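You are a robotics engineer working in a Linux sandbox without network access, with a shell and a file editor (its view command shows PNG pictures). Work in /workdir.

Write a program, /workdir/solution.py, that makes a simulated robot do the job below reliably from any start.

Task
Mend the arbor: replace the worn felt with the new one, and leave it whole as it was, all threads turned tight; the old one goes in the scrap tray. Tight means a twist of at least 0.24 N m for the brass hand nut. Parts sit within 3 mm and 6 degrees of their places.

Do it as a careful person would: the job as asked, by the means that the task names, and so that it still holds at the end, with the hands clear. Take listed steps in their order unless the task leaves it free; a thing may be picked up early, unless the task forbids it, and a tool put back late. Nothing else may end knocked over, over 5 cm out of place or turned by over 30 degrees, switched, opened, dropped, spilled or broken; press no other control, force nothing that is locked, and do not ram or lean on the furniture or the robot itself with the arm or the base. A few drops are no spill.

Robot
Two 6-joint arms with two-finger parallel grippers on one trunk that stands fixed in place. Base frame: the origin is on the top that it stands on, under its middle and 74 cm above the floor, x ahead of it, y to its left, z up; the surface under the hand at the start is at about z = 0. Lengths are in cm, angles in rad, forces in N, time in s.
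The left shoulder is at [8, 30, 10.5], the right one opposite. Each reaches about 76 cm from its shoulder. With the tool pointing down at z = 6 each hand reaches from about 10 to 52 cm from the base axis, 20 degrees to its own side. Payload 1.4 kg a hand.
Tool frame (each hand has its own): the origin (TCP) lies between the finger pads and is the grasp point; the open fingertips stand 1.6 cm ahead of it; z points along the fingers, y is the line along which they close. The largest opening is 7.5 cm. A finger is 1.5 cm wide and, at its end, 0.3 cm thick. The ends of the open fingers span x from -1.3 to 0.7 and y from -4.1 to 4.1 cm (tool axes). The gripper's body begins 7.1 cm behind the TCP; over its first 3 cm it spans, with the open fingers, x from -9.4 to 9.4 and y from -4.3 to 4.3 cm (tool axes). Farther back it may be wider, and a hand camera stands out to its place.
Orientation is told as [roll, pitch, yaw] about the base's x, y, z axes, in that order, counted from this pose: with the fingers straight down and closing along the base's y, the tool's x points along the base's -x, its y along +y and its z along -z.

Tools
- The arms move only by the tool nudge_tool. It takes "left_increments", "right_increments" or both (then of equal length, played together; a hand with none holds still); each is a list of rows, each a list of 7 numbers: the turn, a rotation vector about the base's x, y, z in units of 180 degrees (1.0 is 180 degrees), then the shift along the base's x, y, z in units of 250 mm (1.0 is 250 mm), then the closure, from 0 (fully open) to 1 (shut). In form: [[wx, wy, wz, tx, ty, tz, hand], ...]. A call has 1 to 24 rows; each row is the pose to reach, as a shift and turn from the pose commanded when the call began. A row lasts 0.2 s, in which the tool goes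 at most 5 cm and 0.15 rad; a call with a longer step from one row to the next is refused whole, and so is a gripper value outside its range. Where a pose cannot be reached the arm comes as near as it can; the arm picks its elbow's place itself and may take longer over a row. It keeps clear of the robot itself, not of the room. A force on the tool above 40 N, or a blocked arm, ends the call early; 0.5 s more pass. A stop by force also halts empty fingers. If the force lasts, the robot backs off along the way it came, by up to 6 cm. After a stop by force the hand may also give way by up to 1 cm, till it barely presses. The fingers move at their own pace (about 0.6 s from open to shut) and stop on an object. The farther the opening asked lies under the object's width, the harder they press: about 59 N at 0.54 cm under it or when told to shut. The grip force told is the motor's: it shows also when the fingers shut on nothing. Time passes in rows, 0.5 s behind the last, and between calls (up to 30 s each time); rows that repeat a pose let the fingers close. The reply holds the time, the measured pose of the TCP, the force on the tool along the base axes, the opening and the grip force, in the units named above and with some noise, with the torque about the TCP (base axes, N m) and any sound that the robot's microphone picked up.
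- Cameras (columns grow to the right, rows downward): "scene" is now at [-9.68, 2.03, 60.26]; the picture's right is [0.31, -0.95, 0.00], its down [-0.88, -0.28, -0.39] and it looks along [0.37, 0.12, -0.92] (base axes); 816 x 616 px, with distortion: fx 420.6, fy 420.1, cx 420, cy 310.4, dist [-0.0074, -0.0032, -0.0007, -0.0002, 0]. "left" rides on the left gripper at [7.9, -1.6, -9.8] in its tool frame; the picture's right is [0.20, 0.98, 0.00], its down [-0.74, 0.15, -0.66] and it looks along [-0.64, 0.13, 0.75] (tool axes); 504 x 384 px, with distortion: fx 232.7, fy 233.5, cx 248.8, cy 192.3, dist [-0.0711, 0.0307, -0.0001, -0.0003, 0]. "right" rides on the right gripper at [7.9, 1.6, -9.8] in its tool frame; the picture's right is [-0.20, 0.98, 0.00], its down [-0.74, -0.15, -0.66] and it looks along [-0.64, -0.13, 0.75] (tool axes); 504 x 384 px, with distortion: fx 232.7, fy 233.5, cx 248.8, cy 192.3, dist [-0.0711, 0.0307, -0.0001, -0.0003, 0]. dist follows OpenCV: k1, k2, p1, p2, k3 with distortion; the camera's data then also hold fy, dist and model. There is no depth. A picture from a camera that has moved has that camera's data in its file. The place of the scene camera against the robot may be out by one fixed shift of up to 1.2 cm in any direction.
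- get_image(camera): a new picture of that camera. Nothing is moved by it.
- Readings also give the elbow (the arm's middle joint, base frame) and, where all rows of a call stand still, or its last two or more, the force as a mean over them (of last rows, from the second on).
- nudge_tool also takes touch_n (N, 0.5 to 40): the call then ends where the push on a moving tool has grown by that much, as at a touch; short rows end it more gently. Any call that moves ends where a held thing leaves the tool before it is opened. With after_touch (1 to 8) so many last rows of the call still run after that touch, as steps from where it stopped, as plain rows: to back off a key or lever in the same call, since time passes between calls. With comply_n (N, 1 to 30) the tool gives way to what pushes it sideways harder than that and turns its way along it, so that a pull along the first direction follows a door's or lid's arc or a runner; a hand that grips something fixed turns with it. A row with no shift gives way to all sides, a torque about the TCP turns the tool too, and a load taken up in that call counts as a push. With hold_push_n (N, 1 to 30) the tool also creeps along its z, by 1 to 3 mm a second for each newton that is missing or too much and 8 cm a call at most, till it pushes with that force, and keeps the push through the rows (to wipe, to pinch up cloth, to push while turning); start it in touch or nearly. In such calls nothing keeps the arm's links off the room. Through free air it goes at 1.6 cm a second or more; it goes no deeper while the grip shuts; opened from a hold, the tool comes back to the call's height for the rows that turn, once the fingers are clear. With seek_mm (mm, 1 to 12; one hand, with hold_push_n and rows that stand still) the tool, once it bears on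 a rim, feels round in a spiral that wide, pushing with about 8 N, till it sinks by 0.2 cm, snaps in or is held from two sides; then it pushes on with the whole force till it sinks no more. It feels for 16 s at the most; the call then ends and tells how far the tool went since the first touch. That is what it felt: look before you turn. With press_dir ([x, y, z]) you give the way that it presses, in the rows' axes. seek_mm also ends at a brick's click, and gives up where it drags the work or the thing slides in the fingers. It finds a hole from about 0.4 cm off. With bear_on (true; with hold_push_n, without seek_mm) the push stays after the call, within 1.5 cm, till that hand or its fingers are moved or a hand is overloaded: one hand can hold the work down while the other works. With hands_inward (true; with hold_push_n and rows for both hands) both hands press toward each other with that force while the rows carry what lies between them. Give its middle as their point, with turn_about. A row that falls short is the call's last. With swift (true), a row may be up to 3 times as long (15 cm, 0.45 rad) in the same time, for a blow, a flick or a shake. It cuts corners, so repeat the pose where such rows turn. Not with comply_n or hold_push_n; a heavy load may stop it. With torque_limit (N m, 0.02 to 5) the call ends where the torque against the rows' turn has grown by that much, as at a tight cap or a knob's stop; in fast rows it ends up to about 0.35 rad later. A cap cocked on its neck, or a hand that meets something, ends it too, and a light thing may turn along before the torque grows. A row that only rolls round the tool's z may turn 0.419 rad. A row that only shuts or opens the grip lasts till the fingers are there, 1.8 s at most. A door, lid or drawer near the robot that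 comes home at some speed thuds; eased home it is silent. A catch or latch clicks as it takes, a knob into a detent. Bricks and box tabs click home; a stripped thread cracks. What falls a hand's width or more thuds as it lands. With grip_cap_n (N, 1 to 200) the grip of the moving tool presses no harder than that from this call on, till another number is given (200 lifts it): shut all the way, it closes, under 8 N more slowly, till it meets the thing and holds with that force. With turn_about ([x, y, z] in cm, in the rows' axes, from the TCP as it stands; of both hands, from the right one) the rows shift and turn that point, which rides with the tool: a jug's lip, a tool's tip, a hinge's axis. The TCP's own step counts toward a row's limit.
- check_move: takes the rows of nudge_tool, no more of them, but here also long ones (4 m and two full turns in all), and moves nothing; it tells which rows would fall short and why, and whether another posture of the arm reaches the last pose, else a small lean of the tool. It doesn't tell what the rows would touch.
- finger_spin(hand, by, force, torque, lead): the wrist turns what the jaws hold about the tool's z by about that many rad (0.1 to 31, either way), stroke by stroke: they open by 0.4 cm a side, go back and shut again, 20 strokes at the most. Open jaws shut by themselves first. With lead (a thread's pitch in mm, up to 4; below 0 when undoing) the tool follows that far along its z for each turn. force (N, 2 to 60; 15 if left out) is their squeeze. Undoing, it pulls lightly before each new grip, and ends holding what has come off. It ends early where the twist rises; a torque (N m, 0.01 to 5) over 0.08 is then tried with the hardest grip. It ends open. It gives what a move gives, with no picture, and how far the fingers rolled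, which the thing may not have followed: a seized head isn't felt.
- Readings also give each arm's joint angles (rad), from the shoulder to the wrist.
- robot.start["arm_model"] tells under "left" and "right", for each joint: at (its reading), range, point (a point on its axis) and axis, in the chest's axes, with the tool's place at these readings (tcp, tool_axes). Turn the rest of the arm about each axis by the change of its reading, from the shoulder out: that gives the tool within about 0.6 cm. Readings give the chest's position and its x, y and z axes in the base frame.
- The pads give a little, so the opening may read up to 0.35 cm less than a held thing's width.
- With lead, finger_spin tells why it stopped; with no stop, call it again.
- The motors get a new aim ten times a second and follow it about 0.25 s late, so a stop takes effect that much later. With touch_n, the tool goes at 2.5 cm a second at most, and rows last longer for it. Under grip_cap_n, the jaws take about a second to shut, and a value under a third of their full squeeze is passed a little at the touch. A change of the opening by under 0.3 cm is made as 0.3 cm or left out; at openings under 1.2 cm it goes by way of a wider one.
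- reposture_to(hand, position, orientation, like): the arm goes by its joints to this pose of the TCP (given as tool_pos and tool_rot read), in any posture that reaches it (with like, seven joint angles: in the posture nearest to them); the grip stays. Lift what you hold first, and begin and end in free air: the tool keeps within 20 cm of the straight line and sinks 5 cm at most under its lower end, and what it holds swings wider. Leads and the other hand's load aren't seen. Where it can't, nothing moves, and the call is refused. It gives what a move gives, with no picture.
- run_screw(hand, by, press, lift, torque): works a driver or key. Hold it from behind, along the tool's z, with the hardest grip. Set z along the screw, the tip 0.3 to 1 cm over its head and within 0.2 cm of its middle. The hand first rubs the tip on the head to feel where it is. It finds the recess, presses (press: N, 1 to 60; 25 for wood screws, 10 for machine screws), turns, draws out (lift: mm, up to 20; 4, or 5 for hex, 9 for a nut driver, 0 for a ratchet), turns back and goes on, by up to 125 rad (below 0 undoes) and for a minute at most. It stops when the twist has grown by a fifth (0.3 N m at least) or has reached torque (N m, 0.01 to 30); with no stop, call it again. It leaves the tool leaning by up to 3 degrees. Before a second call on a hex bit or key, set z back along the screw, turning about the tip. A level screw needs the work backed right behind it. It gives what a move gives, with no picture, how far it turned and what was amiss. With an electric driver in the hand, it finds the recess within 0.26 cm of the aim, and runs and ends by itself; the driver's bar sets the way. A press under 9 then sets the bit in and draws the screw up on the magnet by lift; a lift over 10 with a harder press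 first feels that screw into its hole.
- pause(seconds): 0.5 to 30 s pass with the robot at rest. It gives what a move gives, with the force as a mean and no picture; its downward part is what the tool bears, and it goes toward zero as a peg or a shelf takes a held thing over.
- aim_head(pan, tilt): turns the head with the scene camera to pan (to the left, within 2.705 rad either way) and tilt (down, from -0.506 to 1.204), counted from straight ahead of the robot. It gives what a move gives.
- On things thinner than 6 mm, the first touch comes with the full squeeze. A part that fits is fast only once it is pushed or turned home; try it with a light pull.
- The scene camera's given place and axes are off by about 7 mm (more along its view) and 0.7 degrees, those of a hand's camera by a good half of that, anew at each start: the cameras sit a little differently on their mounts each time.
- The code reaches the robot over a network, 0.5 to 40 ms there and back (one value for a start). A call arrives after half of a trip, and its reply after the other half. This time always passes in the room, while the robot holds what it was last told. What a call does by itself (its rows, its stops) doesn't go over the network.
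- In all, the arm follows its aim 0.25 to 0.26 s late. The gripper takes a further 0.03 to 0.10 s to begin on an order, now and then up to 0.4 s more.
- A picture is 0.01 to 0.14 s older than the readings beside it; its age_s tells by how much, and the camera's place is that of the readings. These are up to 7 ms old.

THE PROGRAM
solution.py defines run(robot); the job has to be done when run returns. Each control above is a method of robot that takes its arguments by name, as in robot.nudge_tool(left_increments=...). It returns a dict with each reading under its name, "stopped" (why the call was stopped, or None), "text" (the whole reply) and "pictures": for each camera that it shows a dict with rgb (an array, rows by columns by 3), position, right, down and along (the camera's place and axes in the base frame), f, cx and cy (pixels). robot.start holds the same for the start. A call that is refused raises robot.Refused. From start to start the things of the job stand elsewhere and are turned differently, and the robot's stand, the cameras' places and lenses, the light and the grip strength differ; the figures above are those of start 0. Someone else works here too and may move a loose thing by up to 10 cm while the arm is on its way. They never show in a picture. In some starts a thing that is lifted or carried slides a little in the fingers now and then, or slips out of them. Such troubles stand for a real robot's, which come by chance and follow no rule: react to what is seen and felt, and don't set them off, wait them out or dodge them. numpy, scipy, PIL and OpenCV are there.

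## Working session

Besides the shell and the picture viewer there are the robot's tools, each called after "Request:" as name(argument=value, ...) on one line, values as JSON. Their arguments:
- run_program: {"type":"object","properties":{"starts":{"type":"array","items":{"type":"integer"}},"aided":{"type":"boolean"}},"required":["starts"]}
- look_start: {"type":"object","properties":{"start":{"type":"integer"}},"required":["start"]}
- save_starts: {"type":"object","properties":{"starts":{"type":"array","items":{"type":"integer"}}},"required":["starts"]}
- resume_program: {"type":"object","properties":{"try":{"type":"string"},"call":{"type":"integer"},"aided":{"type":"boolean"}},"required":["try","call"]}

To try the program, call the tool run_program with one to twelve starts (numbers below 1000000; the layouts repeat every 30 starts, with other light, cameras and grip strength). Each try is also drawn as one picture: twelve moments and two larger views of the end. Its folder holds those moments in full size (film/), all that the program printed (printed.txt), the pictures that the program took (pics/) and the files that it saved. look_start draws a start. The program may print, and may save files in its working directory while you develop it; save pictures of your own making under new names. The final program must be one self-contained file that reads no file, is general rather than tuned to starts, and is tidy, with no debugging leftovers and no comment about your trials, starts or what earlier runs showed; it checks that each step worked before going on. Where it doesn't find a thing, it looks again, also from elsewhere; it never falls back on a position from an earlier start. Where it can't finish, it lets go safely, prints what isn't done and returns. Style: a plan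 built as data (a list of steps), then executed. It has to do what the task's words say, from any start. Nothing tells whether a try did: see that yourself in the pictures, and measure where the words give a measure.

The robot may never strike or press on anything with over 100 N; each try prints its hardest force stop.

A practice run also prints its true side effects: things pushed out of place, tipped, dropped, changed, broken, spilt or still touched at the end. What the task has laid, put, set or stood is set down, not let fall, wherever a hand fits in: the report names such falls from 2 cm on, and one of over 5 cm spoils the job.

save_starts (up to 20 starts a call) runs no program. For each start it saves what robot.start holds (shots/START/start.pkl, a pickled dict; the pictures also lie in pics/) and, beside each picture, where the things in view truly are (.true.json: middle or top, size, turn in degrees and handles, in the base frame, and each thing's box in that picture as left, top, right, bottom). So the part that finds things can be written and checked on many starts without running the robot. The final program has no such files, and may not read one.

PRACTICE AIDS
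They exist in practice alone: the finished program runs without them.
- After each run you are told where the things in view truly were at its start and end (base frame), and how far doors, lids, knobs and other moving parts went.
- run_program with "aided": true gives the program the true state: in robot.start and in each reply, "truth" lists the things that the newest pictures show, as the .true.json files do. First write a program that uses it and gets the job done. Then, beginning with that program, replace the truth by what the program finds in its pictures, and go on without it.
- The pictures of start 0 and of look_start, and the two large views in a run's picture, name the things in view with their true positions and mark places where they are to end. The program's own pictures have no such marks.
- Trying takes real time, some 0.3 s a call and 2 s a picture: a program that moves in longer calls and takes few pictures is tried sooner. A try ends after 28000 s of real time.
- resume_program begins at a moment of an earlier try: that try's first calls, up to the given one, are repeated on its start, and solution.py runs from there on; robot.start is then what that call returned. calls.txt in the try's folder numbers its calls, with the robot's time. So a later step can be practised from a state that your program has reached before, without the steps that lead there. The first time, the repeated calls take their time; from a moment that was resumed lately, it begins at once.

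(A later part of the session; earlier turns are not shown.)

```bash
cd /workdir; wc -l src/*; cat src/50_job.py src/60_plan.py
```

```text
  267 src/10_geometry.py
  208 src/20_vision.py
  132 src/25_find.py
  198 src/30_arm.py
  140 src/40_route.py
  597 src/50_job.py
   42 src/60_plan.py
 1584 total


# ---------------------------------------------------------------- the job

GRIP_X = -0.15
SOFT_GRIP, FIRM_GRIP, HARDEST_GRIP = 8, 50, 200
HOVER = 16.8
REACH = 46.
PICKING_LEANS = np.array([0, -0.35, 0.35, -0.7, 0.7])
LEAN_LIMIT = 0.7
TOPPLE = 0.9  # a part that is let go with less tilt than this falls flat
STROKE = 3.2
THREAD_START = 13.05
SEAT_TOLERANCE = 0.33
ENTRY_OFFSETS = (0, 0), (0.17, 0), (-0.17, 0), (0, 0.17), (0, -0.17)
ENTRY_WAY = [np.array([radius * np.cos(0.9 * k), radius * np.sin(0.9 * k), -depth]) for k, (radius, depth) in
             enumerate(zip(np.interp(range(24), [3, 11, 18, 23], [0, 0.5, 0.5, 0]), np.interp(range(24), [-1, 3, 23], [0, 0.6, 0.95])))]
RUNNING_TORQUE = 0.2
# Torque (N m as read, with the wrist's friction), how far the hand bears down, how far it may turn.
TWISTS = (0.6, 0.16, 0.6), (0.68, 0., 0.1), (-0.42, 0., 0.08)


def grasp_of(part, depth=None, tilt=0.):
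    """A part's top face in the tool frame, with the fingertips so far down its side."""
    square = Pose(np.array([GRIP_X, 0, FINGER_REACH - (depth or part.grip_depth)]), TOOL_DOWN)
    return square.moved(0, tilt * SIDEWAYS, middle_of(part, square))


def nearness(stations, other):
    return 2 * np.exp(-(Router.apart(stations, other) / 2.5) ** 2)


class Job:
    """What is known of the bench, and the things that the hand can do there."""

    def __init__(self, robot):
        self.robot, self.hand = robot, Hand(robot)
        self.shoulder = self.hand.chain.points[0] * [1, 1, 0]
        self.arbor = self.tray = self.leaflet = None
        self.scene_shift = np.zeros(3)
        self.stack = {part: part.seat + part.height for part in (WORN_FELT, FLANGE, NUT)}
        self.loose, self.cluttered, self.tried = {}, [], []
        self.held = self.grasp = None

    # ------------------------------------------------------------ looking

    def overview(self):
        """A view from the head. The foot of its mast, which is the base frame's origin, shows how the camera's place is off."""
        view = View(self.robot.get_image(camera='scene')['pictures']['scene'])
        origin = upright([0, 0, 0])
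        foot = view.fit(mast_outline, origin, spread(1.5, 0.002, height=0.5), view.slid(mast_outline, origin, 22)[0])
        if foot.support > 0.55:
            self.scene_shift = foot.pose.p * [-1, -1, 0]
        view.pose = view.pose.moved(self.scene_shift)
        view.mat = view.commonest_tint(grid((0, 28), (-20, 28), 0.7))
        return view

    def cover_known(self, view):
        """Leave out what the leaflet, the arbor and the held part hide."""
        view.cover(view.in_field(self.leaflet(leaflet_face())))
        view.cover(self.arbor(np.vstack([circle(0, 0, z, COLLAR_RADIUS, 12)[:, :3] for z in (2, NEW_FELT.seat)])))
        for part, top in self.stack.items():
            cover_part(view, part, self.arbor @ upright(top * UP))
        return self.cover_held(view)

    def cover_held(self, view):
        if self.held:
            cover_part(view, self.held, self.hand.tool @ self.grasp)
        return view

    def overviews(self):
        """Views from the head, turned one way after another."""
        yield self.overview()
        pan, tilt = self.robot.start['head pan, tilt']
        for turn, lift in ((-0.35, 0), (0.35, 0), (0, 0.2), (0, 0)):
            self.robot.aim_head(pan=pan + turn, tilt=tilt - lift)
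            yield self.overview()

    def survey(self):
        for view in self.overviews():
            found = [find(view, looks, BENCH) for looks in (arbor_looks(self.stack), TRAY_LOOKS, LEAFLET_LOOKS)]
            if all(found):
                self.arbor, self.tray, self.leaflet = found
                self.spot(NEW_FELT, self.cover_known(view), BENCH)
                return
        raise Trouble('the arbor, the tray or the leaflet is not in sight')

    def free_places(self):
        """Places on the mat, and how far each is from the nearest thing, the bench's edge or the end of the arm's reach."""
        places = grid(*BENCH, 1.)
        room = [distance(solid, places) for solid in self.solids()] + [apart(places, place) for place in self.cluttered]
        room = np.min([*room, places[:, 0] - BENCH[0][0], REACH - apart(places, self.shoulder)], 0)
        return places[room > 3], room[room > 3]

    def spot(self, part, view, area, **options):
        """Note how a loose part lies, if it shows in this area."""
        taken = [middle_of(other, pose) for other, pose in self.loose.items() if other is not part]
        found = find_part(view, part, area, taken, self.solids(part), **options)
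        if found:
            self.loose[part] = found
        return bool(found)

    def spot_tray(self, view, area):
        found = find(view, TRAY_LOOKS, area)
        if found:
            self.tray = found
        return bool(found)

    def views(self):
        """Views of the bench from one place after another."""
        yield self.hand.look()
        yield self.overview()
        for place in (self.hand.tool.p, self.arbor.p, (self.arbor.p + self.shoulder) / 2 + [6, 3, 0], self.tray.p):
            for roll in (0, 1.5, -1.5):
                if any(self.try_travel([*place[:2], height, roll]) for height in (HOVER, 13, 10)):
                    yield self.hand.look()
            yield self.overview()
        yield from self.overviews()

    def locate(self, part):
        """Look for a part, unless it is known where it is."""
        if part is self.held or part in self.stack or part in self.loose:
            return
        if apart(self.hand.tool.p, self.arbor.p) < 3 and self.on_spindle(part):
            return
        if not (any(self.spot(part, self.cover_known(view), BENCH) for view in self.views()) or self.on_spindle(part)):
            raise Trouble(f'the {part.name} is nowhere to be seen')

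    def on_spindle(self, part):
        """Look whether a part has come to rest on the spindle."""
        self.travel([*self.arbor.p[:2], HOVER + 0.3, 0])
        return bool(self.gauge(part, np.arange(part.seat, SPINDLE_TOP + 0.3, 0.3) + part.height))

    def confirm(self, part, view):
        """Make sure that a loose part lies where it should; if not, it counts as lost."""
        known = self.loose.pop(part)
        if not self.spot(part, view, around(middle_of(part, known), 2.5)):
            raise Trouble(f'the {part.name} is not where it should be')
        axis = self.loose[part].R[:, 2]
        if abs(axis[2]) < 0.5 and axis @ known.R[:, 2] < 0:  # on edge its two faces are hard to tell apart
            self.loose[part] = turned_over(part, self.loose[part])

    def check_bench(self, view, place, without=None):
        """Make sure that no loose part has been moved to near this place."""
        for part, known in list(self.loose.items()):
            if part not in (WORN_FELT, without) and self.spot(part, view, around(place, 9), attitudes=[FLAT]):
                if apart(self.loose[part].p, known.p) > 2:
                    raise Trouble(f'the {part.name} has been moved')
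                self.loose[part] = known

    def calibrate(self):
        """Learn where the camera sits on the hand, and how the arm's readings are off, from above the arbor."""
        hand = self.hand
        hand.open()
        self.travel([*(self.arbor.p + 4 * unit(self.shoulder - self.arbor.p))[:2], HOVER, 0])
        fit = fit_camera_mount(hand.picture(), hand.told_mount, hand.gap)
        if fit.support < 0.6:
            raise Trouble('the fingers do not show clearly')
        hand.mount = fit.pose
        view = hand.look()
        hand.mat = view.mat = view.commonest_tint(self.free_places()[0])
        plate = arbor_looks(self.stack)._replace(yaws=[heading(self.arbor.R[:, 0])])
        fits = [fit_arbor_afresh(view, self.stack, guess) for guess, _ in likely_places(view, plate, around(self.arbor.p, 5))]
        fit = max(fits, key=lambda fit: fit.support, default=None)
        if fit is None or fit.support < 0.6:
            raise Trouble('the hand does not see the arbor')
        hand.learn(self.arbor @ fit.pose.inverse @ hand.tool)
        for roll in (1.4, -1.4):
            self.travel([*self.arbor.p[:2], HOVER, roll])
            self.sight_arbor(hand.look(), SPINDLE_TOP + 1)

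    def sight_arbor(self, view, below=NEW_FELT.seat + 0.1):
        """The arbor's pose as the hand sees it from where it is, by its edges below this height."""
        hand, outline = self.hand, arbor_outline(self.stack, high=below)
        start = self.cover_held(view).slid(outline, self.arbor, 5)[0]
        fit = view.fit(outline, self.arbor, spread(0.15, 0.006), start, hand.tool.p)
        if fit.support < 0.55:
            raise Trouble('the arbor does not look as it should')
        true_tool = self.arbor @ fit.pose.inverse @ hand.tool
        if not self.held:
            hand.learn(true_tool)
        return hand.tool @ true_tool.inverse @ self.arbor

    def gauge(self, part, tops):
        """See how high the topmost part sits on the spindle, near one of these heights. Returns the arbor's pose, or None."""
        view = self.hand.look()
        arbor = self.sight_arbor(view)
        view, rim = view.from_pose(self.hand.tool @ self.hand.mount), circle(0, 0, -RIM_BEVEL, part.radius, 64)
        fits = [view.fit(lambda eye: rim, arbor @ upright(top * UP), spread(0.05, 0.01, height=0.3), reaches=(5, 4, 3, 2, 2)) for top in tops]
        fit = max(fits, key=lambda fit: fit.support)
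        if fit.support < 0.48:
            return None
        self.stack[part] = arbor.inverse(fit.pose.p)[2]
        return arbor

    def regauge(self, part):
        """The same for a part that should be there; if it is not, it counts as lost."""
        arbor = self.gauge(part, self.stack[part] + np.array([0, -0.3, 0.3]))
        if not arbor:
            del self.stack[part]
            raise Trouble(f'the {part.name} does not show in its place on the spindle')
        return arbor

    def check_grasp(self):
        """See how the held part lies in the fingers; returns the view."""
        hand, part = self.hand, self.held
        if hand.gap < 1.6 * part.radius:
            raise Slip(f'the {part.name} is no longer in the fingers')
        view = hand.look()
        local = View(view.picture, hand.mount)
        cover_hand(local, upright([0, 0, 0]), hand.gap)
        outline = part_outline(part, min(1, (hand.gap + 0.15) / (2 * part.radius)) if part.soft else 1)

        def fit_near(guess, radius, tilt):
            return local.fit(outline, guess, [0.4, 0.02, 0.3, 0.003, tilt, 0.003], local.slid(outline, guess, radius)[0])
        fit = fit_near(self.grasp, 6, 0.08)
        if fit.support < 0.65:
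            guesses = [self.grasp.moved([0, 0, sag], [0, tilt, 0]) for sag in (0, 0.5) for tilt in (-0.3, -0.15, 0, 0.15, 0.3)]
            fit = max(fit, *(fit_near(guess, 20, 0.08) for guess in guesses), key=lambda fit: fit.support)
        if fit.support < 0.45:
            raise Askew(f'the {part.name} lies askew in the fingers')
        if np.linalg.norm(self.grasp.way_to(fit.pose)[1]) < 0.05:
            fit = fit_near(Pose(fit.pose.p, self.grasp.R), 2, 0.003)
        self.grasp = fit.pose
        return view

    # ------------------------------------------------------------ getting about

    @property
    def roll(self):
        return self.router().station(self.hand.tool)[3]

    @property
    def slant(self):
        return tilt_in(np.eye(3), self.grasp.R[:, 2])

    def solids(self, without=None):
        x, y, z = TRAY
        board = self.leaflet.moved(0, LEAFLET_LEAN * self.leaflet.R[:, 1])
        solids = [box(self.arbor, [0, 0, BOLT_TOP / 2], [*PLATE[:2], BOLT_TOP / 2]), Solid(upright(self.shoulder), *ARM_FOOT),
                  box(board, [0.3, 0, 0], [1.1, LEAFLET_HALF_WIDTH + 0.3, LEAFLET_LENGTH]),
                  box(board, [8, 0, 0], [8, LEAFLET_STRUT_HALF_WIDTH, LEAFLET_LENGTH]), BEYOND_BENCH]
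        for side in (-1, 1):
            solids += [box(self.tray, [side * x, 0, z / 2], [0.4, y, z / 2]), box(self.tray, [0, side * y, z / 2], [x, 0.4, z / 2])]
        solids += [post([0, 0], *step) for step in MAST[1:]] + [post(self.shoulder, *step) for step in SHOULDER]
        solids += [post(self.arbor.p, *step) for step in ((3, 2.6), (NEW_FELT.seat, COLLAR_RADIUS), (SPINDLE_TOP, 1.5))]
        solids += [post(self.arbor.p, top, part.radius) for part, top in self.stack.items()]
        return solids + [post(middle_of(part, pose), rims_of(part, pose)[:, 2].max(), part.radius)
                         for part, pose in self.loose.items() if part is not without]

    def router(self, gap=None, without=None):
        shape = hand_shape(self.hand.gap if gap is None else gap)
        if self.held:
            shape = np.vstack([shape, rims_of(self.held, self.grasp, (0.5, 1))])
        return Router(self.hand, shape, self.solids(without))

    def try_travel(self, station, room=1.):
        router, goal = self.router(), np.r_[station, 0.]
        way = router.clearance(goal[None])[0] > room and router.route(goal)
        if way:
            self.hand.go(*way, pace=3.2)
        return bool(way)

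    def travel(self, station):
        if not self.try_travel(station, room=0.):
            raise Trouble('there is no clear way')

    def come_above(self, stations, router, merit):
        """Go to above the best of these low stations to which the hand can come straight down; returns its number."""
        above = stations.copy()
        above[:, 2] = np.maximum(TRAVEL_HEIGHTS[0], stations[:, 2] + 4.2)
        room = np.min([router.clearance(stations + share * (above - stations)) for share in np.linspace(0, 1, 4)], 0)
        usable = (room > 0.1) & (router.points(stations)[..., 2].min(1) > -0.1) & router.reachable(stations) & router.reachable(above)
        merit = np.where(usable, merit + np.minimum(room, 2.5) + 2 * np.minimum(room, 0.6) - 0.3 * np.abs(stations[:, 3]), -np.inf)
        for _ in range(min(12, usable.sum())):
            best = merit.argmax()
            way = self.router().route(above[best])
            if way and self.hand.can_follow(way + router.poses(stations[[best]])):
                self.hand.go(*way, pace=3.2)
                return best
            merit -= nearness(stations, stations[best])
            merit[best] = -np.inf
        raise OutOfReach('the hand cannot get down there')

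    def tool_for(self, place, lever, axes):
        """The tool pose that puts this point of the tool frame at the place, with these axes as far as the wrist allows."""
        axes = self.hand.nearest(Pose(place - axes @ lever, axes)).R
        return Pose(place - axes @ lever, axes)

    def on_axis(self, arbor, underside, part, grasp, roll):
        """The tool pose that has a grasped part upright on the arbor's axis, with its underside at this height."""
< truncated lines 301-317 >
...e=1.):
        if self.hand.tool.p[2] < height - 0.3:
            self.hand.rise(height - self.hand.tool.p[2], pace=pace)

    # ------------------------------------------------------------ taking and laying down

    def grip(self, part, depth=None, axis=UP, force=None):
        self.hand.shut(force or (SOFT_GRIP if part.soft else FIRM_GRIP))
        if not 0.8 < self.hand.gap / (2 * part.radius) < 1.04:
            raise Trouble(f'the fingers did not close on the {part.name}')
        self.held, self.grasp = part, grasp_of(part, depth, tilt_in(self.hand.tool.R, axis))

    def let_go(self):
        self.hand.open(2 * self.held.radius + 1.3)
        self.held = self.grasp = None

    def fetch(self, part):
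        self.locate(part)
        if part in self.loose:
            self.pick_up(part)
        elif part in self.stack:
            self.unscrew() if part is NUT else self.take_off(part)
        if abs(self.slant) > 0.17:
            raise Askew(f'the {part.name} lies slanted in the fingers')

    def lift_off(self):
        del self.stack[self.held]
        self.rise_to(HOVER, 0.8)
        self.check_grasp()

    def take_off(self, part):
        hand, grasp = self.hand, grasp_of(part)
        hand.open()
        self.travel([*self.arbor.p[:2], HOVER, 0])
        self.steer(lambda: self.on_axis(self.sight_arbor(hand.look()), self.stack[part] - part.height, part, grasp, 0), 0.1)
        self.grip(part)
        self.lift_off()

    def come_to_pick(self, part):
        """Go to above a loose part, turned so that the fingers can close across it; returns the station and the depth."""
        router, lying = self.router(without=part), self.loose[part]
        rolls, leans, depths = np.array(list(product(np.linspace(-ROLL_LIMIT, ROLL_LIMIT, 39), PICKING_LEANS, {part.grip_depth, 0.8}))).T
        stations = np.c_[np.tile(middle_of(part, lying), (len(rolls), 1)), rolls, leans]
        axes = router.axes(stations)
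        stations[:, :3] -= np.einsum('nij,nj->ni', axes, [middle_of(part, grasp_of(part, depth)) for depth in depths])
        skew, slant = np.abs(axes[:, :, 1] @ lying.R[:, 2]), np.abs(tilt_in(axes, lying.R[:, 2]))
        facing = np.abs(axes @ unit(self.hand.mount.p) @ lying.R[:, 2])
        merit = depths - 5 * np.abs(leans) - 8 * np.maximum(0, slant - LEAN_LIMIT - TOPPLE) - 8 * skew + 5 * np.minimum(facing, 0.5)
        merit -= sum(nearness(stations, other) for other in self.tried)
        square = np.flatnonzero(skew < 0.3)
        best = square[self.come_above(stations[square], router, merit[square])]
        self.tried.append(stations[best])
        return stations[best], depths[best]

    def pick_up(self, part):
        hand = self.hand
        hand.open(2 * part.radius + 1.7)
        station, depth = self.come_to_pick(part)
        axes, height, seeming = self.router().axes(station[None])[0], hand.tool.p[2], self.loose[part].R[:, 2]

        def aim(above):
            view = self.cover_known(hand.look())
            self.check_bench(view, station, part)
            self.confirm(part, view)
            if seeming @ self.loose[part].R[:, 2] < 0.92:
                raise Trouble(f'the {part.name} lies otherwise than it seemed')
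            return self.tool_for(middle_of(part, self.loose[part]) + above * UP, middle_of(part, grasp_of(part, depth)), axes)
        clear = rims_of(part, self.loose[part])[:, 2].max() + FINGER_REACH + 0.5 - station[2]
        hand.go(self.steer(lambda: aim(clear), 0.15).moved(-clear * UP), pace=0.6)
        hand.go(aim(0), pace=0.6)
        self.grip(part, depth, self.loose[part].R[:, 2])
        del self.loose[part]
        self.rise_to(height)
        self.check_grasp()

    def come_over(self, places, floor, merit=0.):
        """Carry the held part to above the best of these places, as upright as can be; returns that place."""
        lean = np.clip(-self.slant, -LEAN_LIMIT, LEAN_LIMIT)
        height = floor - (rims_of(self.held, self.grasp) @ pointing_down(0., lean).T)[:, 2].min()
        rolls = np.linspace(-1.6, 1.6, 9)
        stations = np.array([[*place[:2], height, roll, lean] for place in places for roll in rolls])
        best = self.come_above(stations, self.router(OPENING), np.repeat(merit + np.zeros(len(places)), len(rolls)))
        return np.array([*stations[best, :2], floor])

    def set_down(self, place):
        hand, part, height = self.hand, self.held, self.hand.tool.p[2]
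        axes = pointing_down(heading(-hand.tool.R[:, 0]), np.clip(-self.slant, -LEAN_LIMIT, LEAN_LIMIT))
        goal = self.tool_for(place, middle_of(part, self.grasp), axes)
        goal = goal.moved((place[2] - rims_of(part, goal @ self.grasp)[:, 2].min()) * UP)
        hand.go(goal.moved(UP), pace=1.5)
        hand.go(goal.moved(-0.15 * UP), pace=0.3)
        self.loose[part] = goal @ self.grasp
        self.let_go()
        self.rise_to(height, 1.5)
        self.confirm(part, self.cover_known(hand.look()))

    def bare_place(self):
        """Carry the held part to above a bare and roomy place on the mat; returns that place."""
        patch = np.vstack([circle(0, 0, 0, radius, 8 * radius)[:, :3] for radius in (1, 2, 3)])
        for _ in range(4):
            places, room = self.free_places()
            merit = np.minimum(room, 7) - 0.3 * apart(places, self.arbor.p)
            best = np.argsort(-merit)[:120:3]
            place = self.come_over(places[best], 0., merit[best])
            view = self.cover_known(self.check_grasp())
            if Patches(view, MAT).share((place + patch)[None])[0] > 0.8:
                return place
            self.check_bench(view, place)
            self.cluttered.append(place)
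        raise Trouble('there is no bare place on the mat')

    def lay_aside(self, part):
        self.fetch(part)
        self.set_down(self.bare_place())

    def in_tray(self, part):
        return part in self.loose and np.all(np.abs(self.tray.inverse(self.loose[part].p)[:2]) < TRAY[:2] - part.radius / 2)

    def scrap(self, part):
        try:
            self.fetch(part)
        except OutOfReach:
            if self.in_tray(part):
                return
            raise
        place = self.come_over([self.tray.p], TRAY_FLOOR)
        if not self.spot_tray(self.cover_known(self.check_grasp()), around(place, 2.5)):
            any(self.spot_tray(self.cover_known(view), BENCH) for view in self.views())
            raise Trouble('the tray is not where it was')
        self.set_down(self.tray(TRAY_FLOOR * UP))

    # ------------------------------------------------------------ the spindle

    def aim_over_spindle(self, underside, roll):
        arbor = self.sight_arbor(self.check_grasp())
        return self.on_axis(arbor, underside, self.held, self.grasp, roll)

    def enter_spindle(self, roll):
        """Bring the held part's hole onto the spindle's end, circling with a light push as it comes down."""
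        hand = self.hand
        self.travel([*self.arbor.p[:2], HOVER + 0.3, roll])
        for offset in ENTRY_OFFSETS:
            self.steer(lambda: self.aim_over_spindle(SPINDLE_TOP + 0.35, roll) @ upright([*offset, 0]), 0.08, 5)
            start = hand.tool
            hand.go(*(start.moved(way) for way in ENTRY_WAY))
            if hand.tool.way_to(self.aim_over_spindle(SPINDLE_TOP - 0.18, roll))[0][2] > 0:
                return
            hand.rise(1., pace=0.4)
        raise Askew(f'the {self.held.name} does not go onto the spindle')

    def is_seated(self, part):
        return part in self.stack and abs(self.stack[part] - part.height - part.seat) < SEAT_TOLERANCE

    def slip_on(self, part):
        self.fetch(part)
        self.enter_spindle(0)
        self.hand.go(self.on_axis(self.arbor, part.seat - 0.1, part, self.grasp, 0), pace=0.4)
        self.let_go()
        self.stack[part] = part.seat + part.height
        self.rise_to(self.stack[part] + 3.5, 1.5)
        self.regauge(part)
        if not self.is_seated(part):
            raise Trouble(f'the {part.name} is not on its seat')
        self.stack[part] = part.seat + part.height
        self.rise_to(HOVER, 1.5)

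    # ------------------------------------------------------------ the thread

    def turn_nut(self, angle, sink=0., step=0.14, **options):
        """Turn the held nut about its axis, following the thread. Returns why it stopped early."""
        start = self.hand.tool
        hub = start(self.grasp.p)
        poses = [start.moved((share * angle * THREAD_PITCH / (2 * np.pi) - sink) * UP, share * angle * UP, hub)
                 for share in np.linspace(0, 1, 1 + int(np.ceil(abs(angle) / step)))[1:]]
        stopped = self.hand.follow(poses, **options)
        turned = wrap(start.way_to(self.hand.tool)[1][2] - angle / 2) + angle / 2
        self.stack[NUT] = max(NUT.seat + NUT.height, self.stack[NUT] + turned * THREAD_PITCH / (2 * np.pi))
        return stopped

    def regrip_nut(self, roll, force=FIRM_GRIP):
        hand, grasp = self.hand, grasp_of(NUT)
        if self.held:
            self.let_go()
        if apart(hand.tool.p, self.arbor.p) < 0.6 and hand.tool.p[2] < self.stack[NUT] + FINGER_REACH:
            rolls = np.linspace(self.roll, roll, 2 + int(abs(roll - self.roll) / 0.143))[1:]
            hand.go(*(self.on_axis(self.arbor, self.stack[NUT] - NUT.height, NUT, grasp, between) for between in rolls))
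        else:
            hand.open()
            self.travel([*self.arbor.p[:2], HOVER + 0.3, roll])
        for _ in range(3):
            arbor = self.regauge(NUT)
            goal = self.on_axis(arbor, self.stack[NUT] - NUT.height, NUT, grasp, roll)
            miss = np.linalg.norm(goal.p - hand.tool.p)
            if miss > 0.12:
                hand.go(goal, pace=1.)
            if miss < 0.5:
                break
        self.grip(NUT, force=force)

    def nut_comes_off(self):
        """Pull lightly; the hand goes back if the nut stays."""
        hand, start = self.hand, self.hand.tool
        hand.rise(0.6, pace=0.2)
        if hand.tool.p[2] - start.p[2] > 0.35:
            return True
        hand.rise(-0.6, pace=0.3)
        return False

    def unscrew(self):
        for _ in range(24):
            self.regrip_nut(-STROKE / 2)
            self.turn_nut(STROKE)
            if self.stack[NUT] - NUT.height > THREAD_START - 0.15 and self.nut_comes_off():
                return self.lift_off()
        raise Trouble('the nut does not come off')

    def screw_on(self, part):
        self.locate(part)
        if part not in self.stack:
            self.fetch(part)
            self.enter_spindle(STROKE / 2)
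            self.stack[part] = THREAD_START + part.height
            self.turn_nut(-STROKE)
            if self.nut_comes_off():
                self.lift_off()
                raise Trouble('the thread has not taken')
        for _ in range(24):
            self.regrip_nut(STROKE / 2)
            last = self.is_seated(part)
            if self.turn_nut(-STROKE, 0.1, 0.05 if last else 0.14, torque_limit=RUNNING_TORQUE) and last:
                return
        raise Trouble('the nut does not run down to its seat')

    def twist_nut(self, roll, torque, sink, play):
        """Take the nut anew and turn it by small steps until it bears this torque (below 0: undoing).

        Returns whether it did so within the play, and the roll at which the fingers then lay.
        """
        hand, sense = self.hand, np.sign(torque)
        self.regrip_nut(roll, HARDEST_GRIP)
        start = self.roll
        if sink:
            hand.rise(-sink)
        for _ in range(40):
            if hand.moment[2] / torque > 1 or abs(self.roll - start) > play:
                break
            self.turn_nut(-sense * (0.04 if sink and hand.moment[2] < RUNNING_TORQUE else 0.02))
        stood, roll = hand.moment[2] / torque > 1, self.roll
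        self.let_go()
        return stood, roll

    def tighten(self, part):
        """Draw the nut up while bearing down on the felt, then prove it both ways with no load."""
        if not self.is_seated(part):
            self.screw_on(part)
        roll, passed = 1.2, 0
        for _ in range(20):
            stood, roll = self.twist_nut(roll if roll > -1 else 1.2, *TWISTS[passed])
            passed = passed + 1 if stood else 0
            if passed == len(TWISTS):
                return
        raise Trouble('the nut does not get tight')

    # ------------------------------------------------------------ ending and mending

    def withdraw(self):
        """Take the hand to the roomiest place in front of its shoulder."""
        self.hand.open()
        self.rise_to(HOVER + 0.5)
        places, router = self.shoulder + grid((14, 22), (-10, 0), 2, HOVER), self.router()
        stations = np.pad(places, ((0, 0), (0, 2)))
        self.travel(max(stations[router.reachable(stations)], key=lambda station: router.clearance(station[None]))[:4])

    def recover(self, trouble):
        """Come back to a state from which a step can be tried again."""
        hand, part = self.hand, self.held
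        if part and (part in self.stack or hand.gap < 1.6 * part.radius or isinstance(trouble, Slip)):
            self.let_go()
        if not self.held:
            hand.open()
        if self.arbor:
            self.rise_to(HOVER + 0.3 if apart(hand.tool.p, self.arbor.p) < 3 else TRAVEL_HEIGHTS[0])
        if self.held and isinstance(trouble, Askew):
            self.set_down(self.bare_place())

    def give_up(self):
        """Lay down what the hand holds, and take the hand away from it."""
        for _ in range(3):
            with suppress(Trouble, self.robot.Refused):
                return self.recover(Askew())


# ---------------------------------------------------------------- the plan

PLAN = [
    ('find the things on the bench', Job.survey),
    ('calibrate the hand over the arbor', Job.calibrate),
    ('unscrew the nut and lay it aside', Job.lay_aside, NUT),
    ('take off the flange and lay it aside', Job.lay_aside, FLANGE),
    ('put the worn felt in the scrap tray', Job.scrap, WORN_FELT),
    ('put the new felt on the spindle', Job.slip_on, NEW_FELT),
    ('put the flange back', Job.slip_on, FLANGE),
    ('screw the nut down', Job.screw_on, NUT),
    ('tighten the nut', Job.tighten, NUT),
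    ('take the hand away', Job.withdraw),
]
ATTEMPTS = 12


def carry_out(job, name, action, *parts):
    """Try a step until it has worked; returns whether it has."""
    trouble = None
    for _ in range(ATTEMPTS):
        try:
            if trouble:
                job.recover(trouble)
            action(job, *parts)
            return True
        except (Trouble, job.robot.Refused) as error:
            trouble = error
            print(f'{name}: {error}')
    return False


def run(robot):
    job = Job(robot)
    for done, step in enumerate(PLAN):
        if not carry_out(job, *step):
            job.give_up()
            print('Not done:', '; '.join(name for name, *_ in PLAN[done:]))
            return
    print('The arbor is mended.')
```

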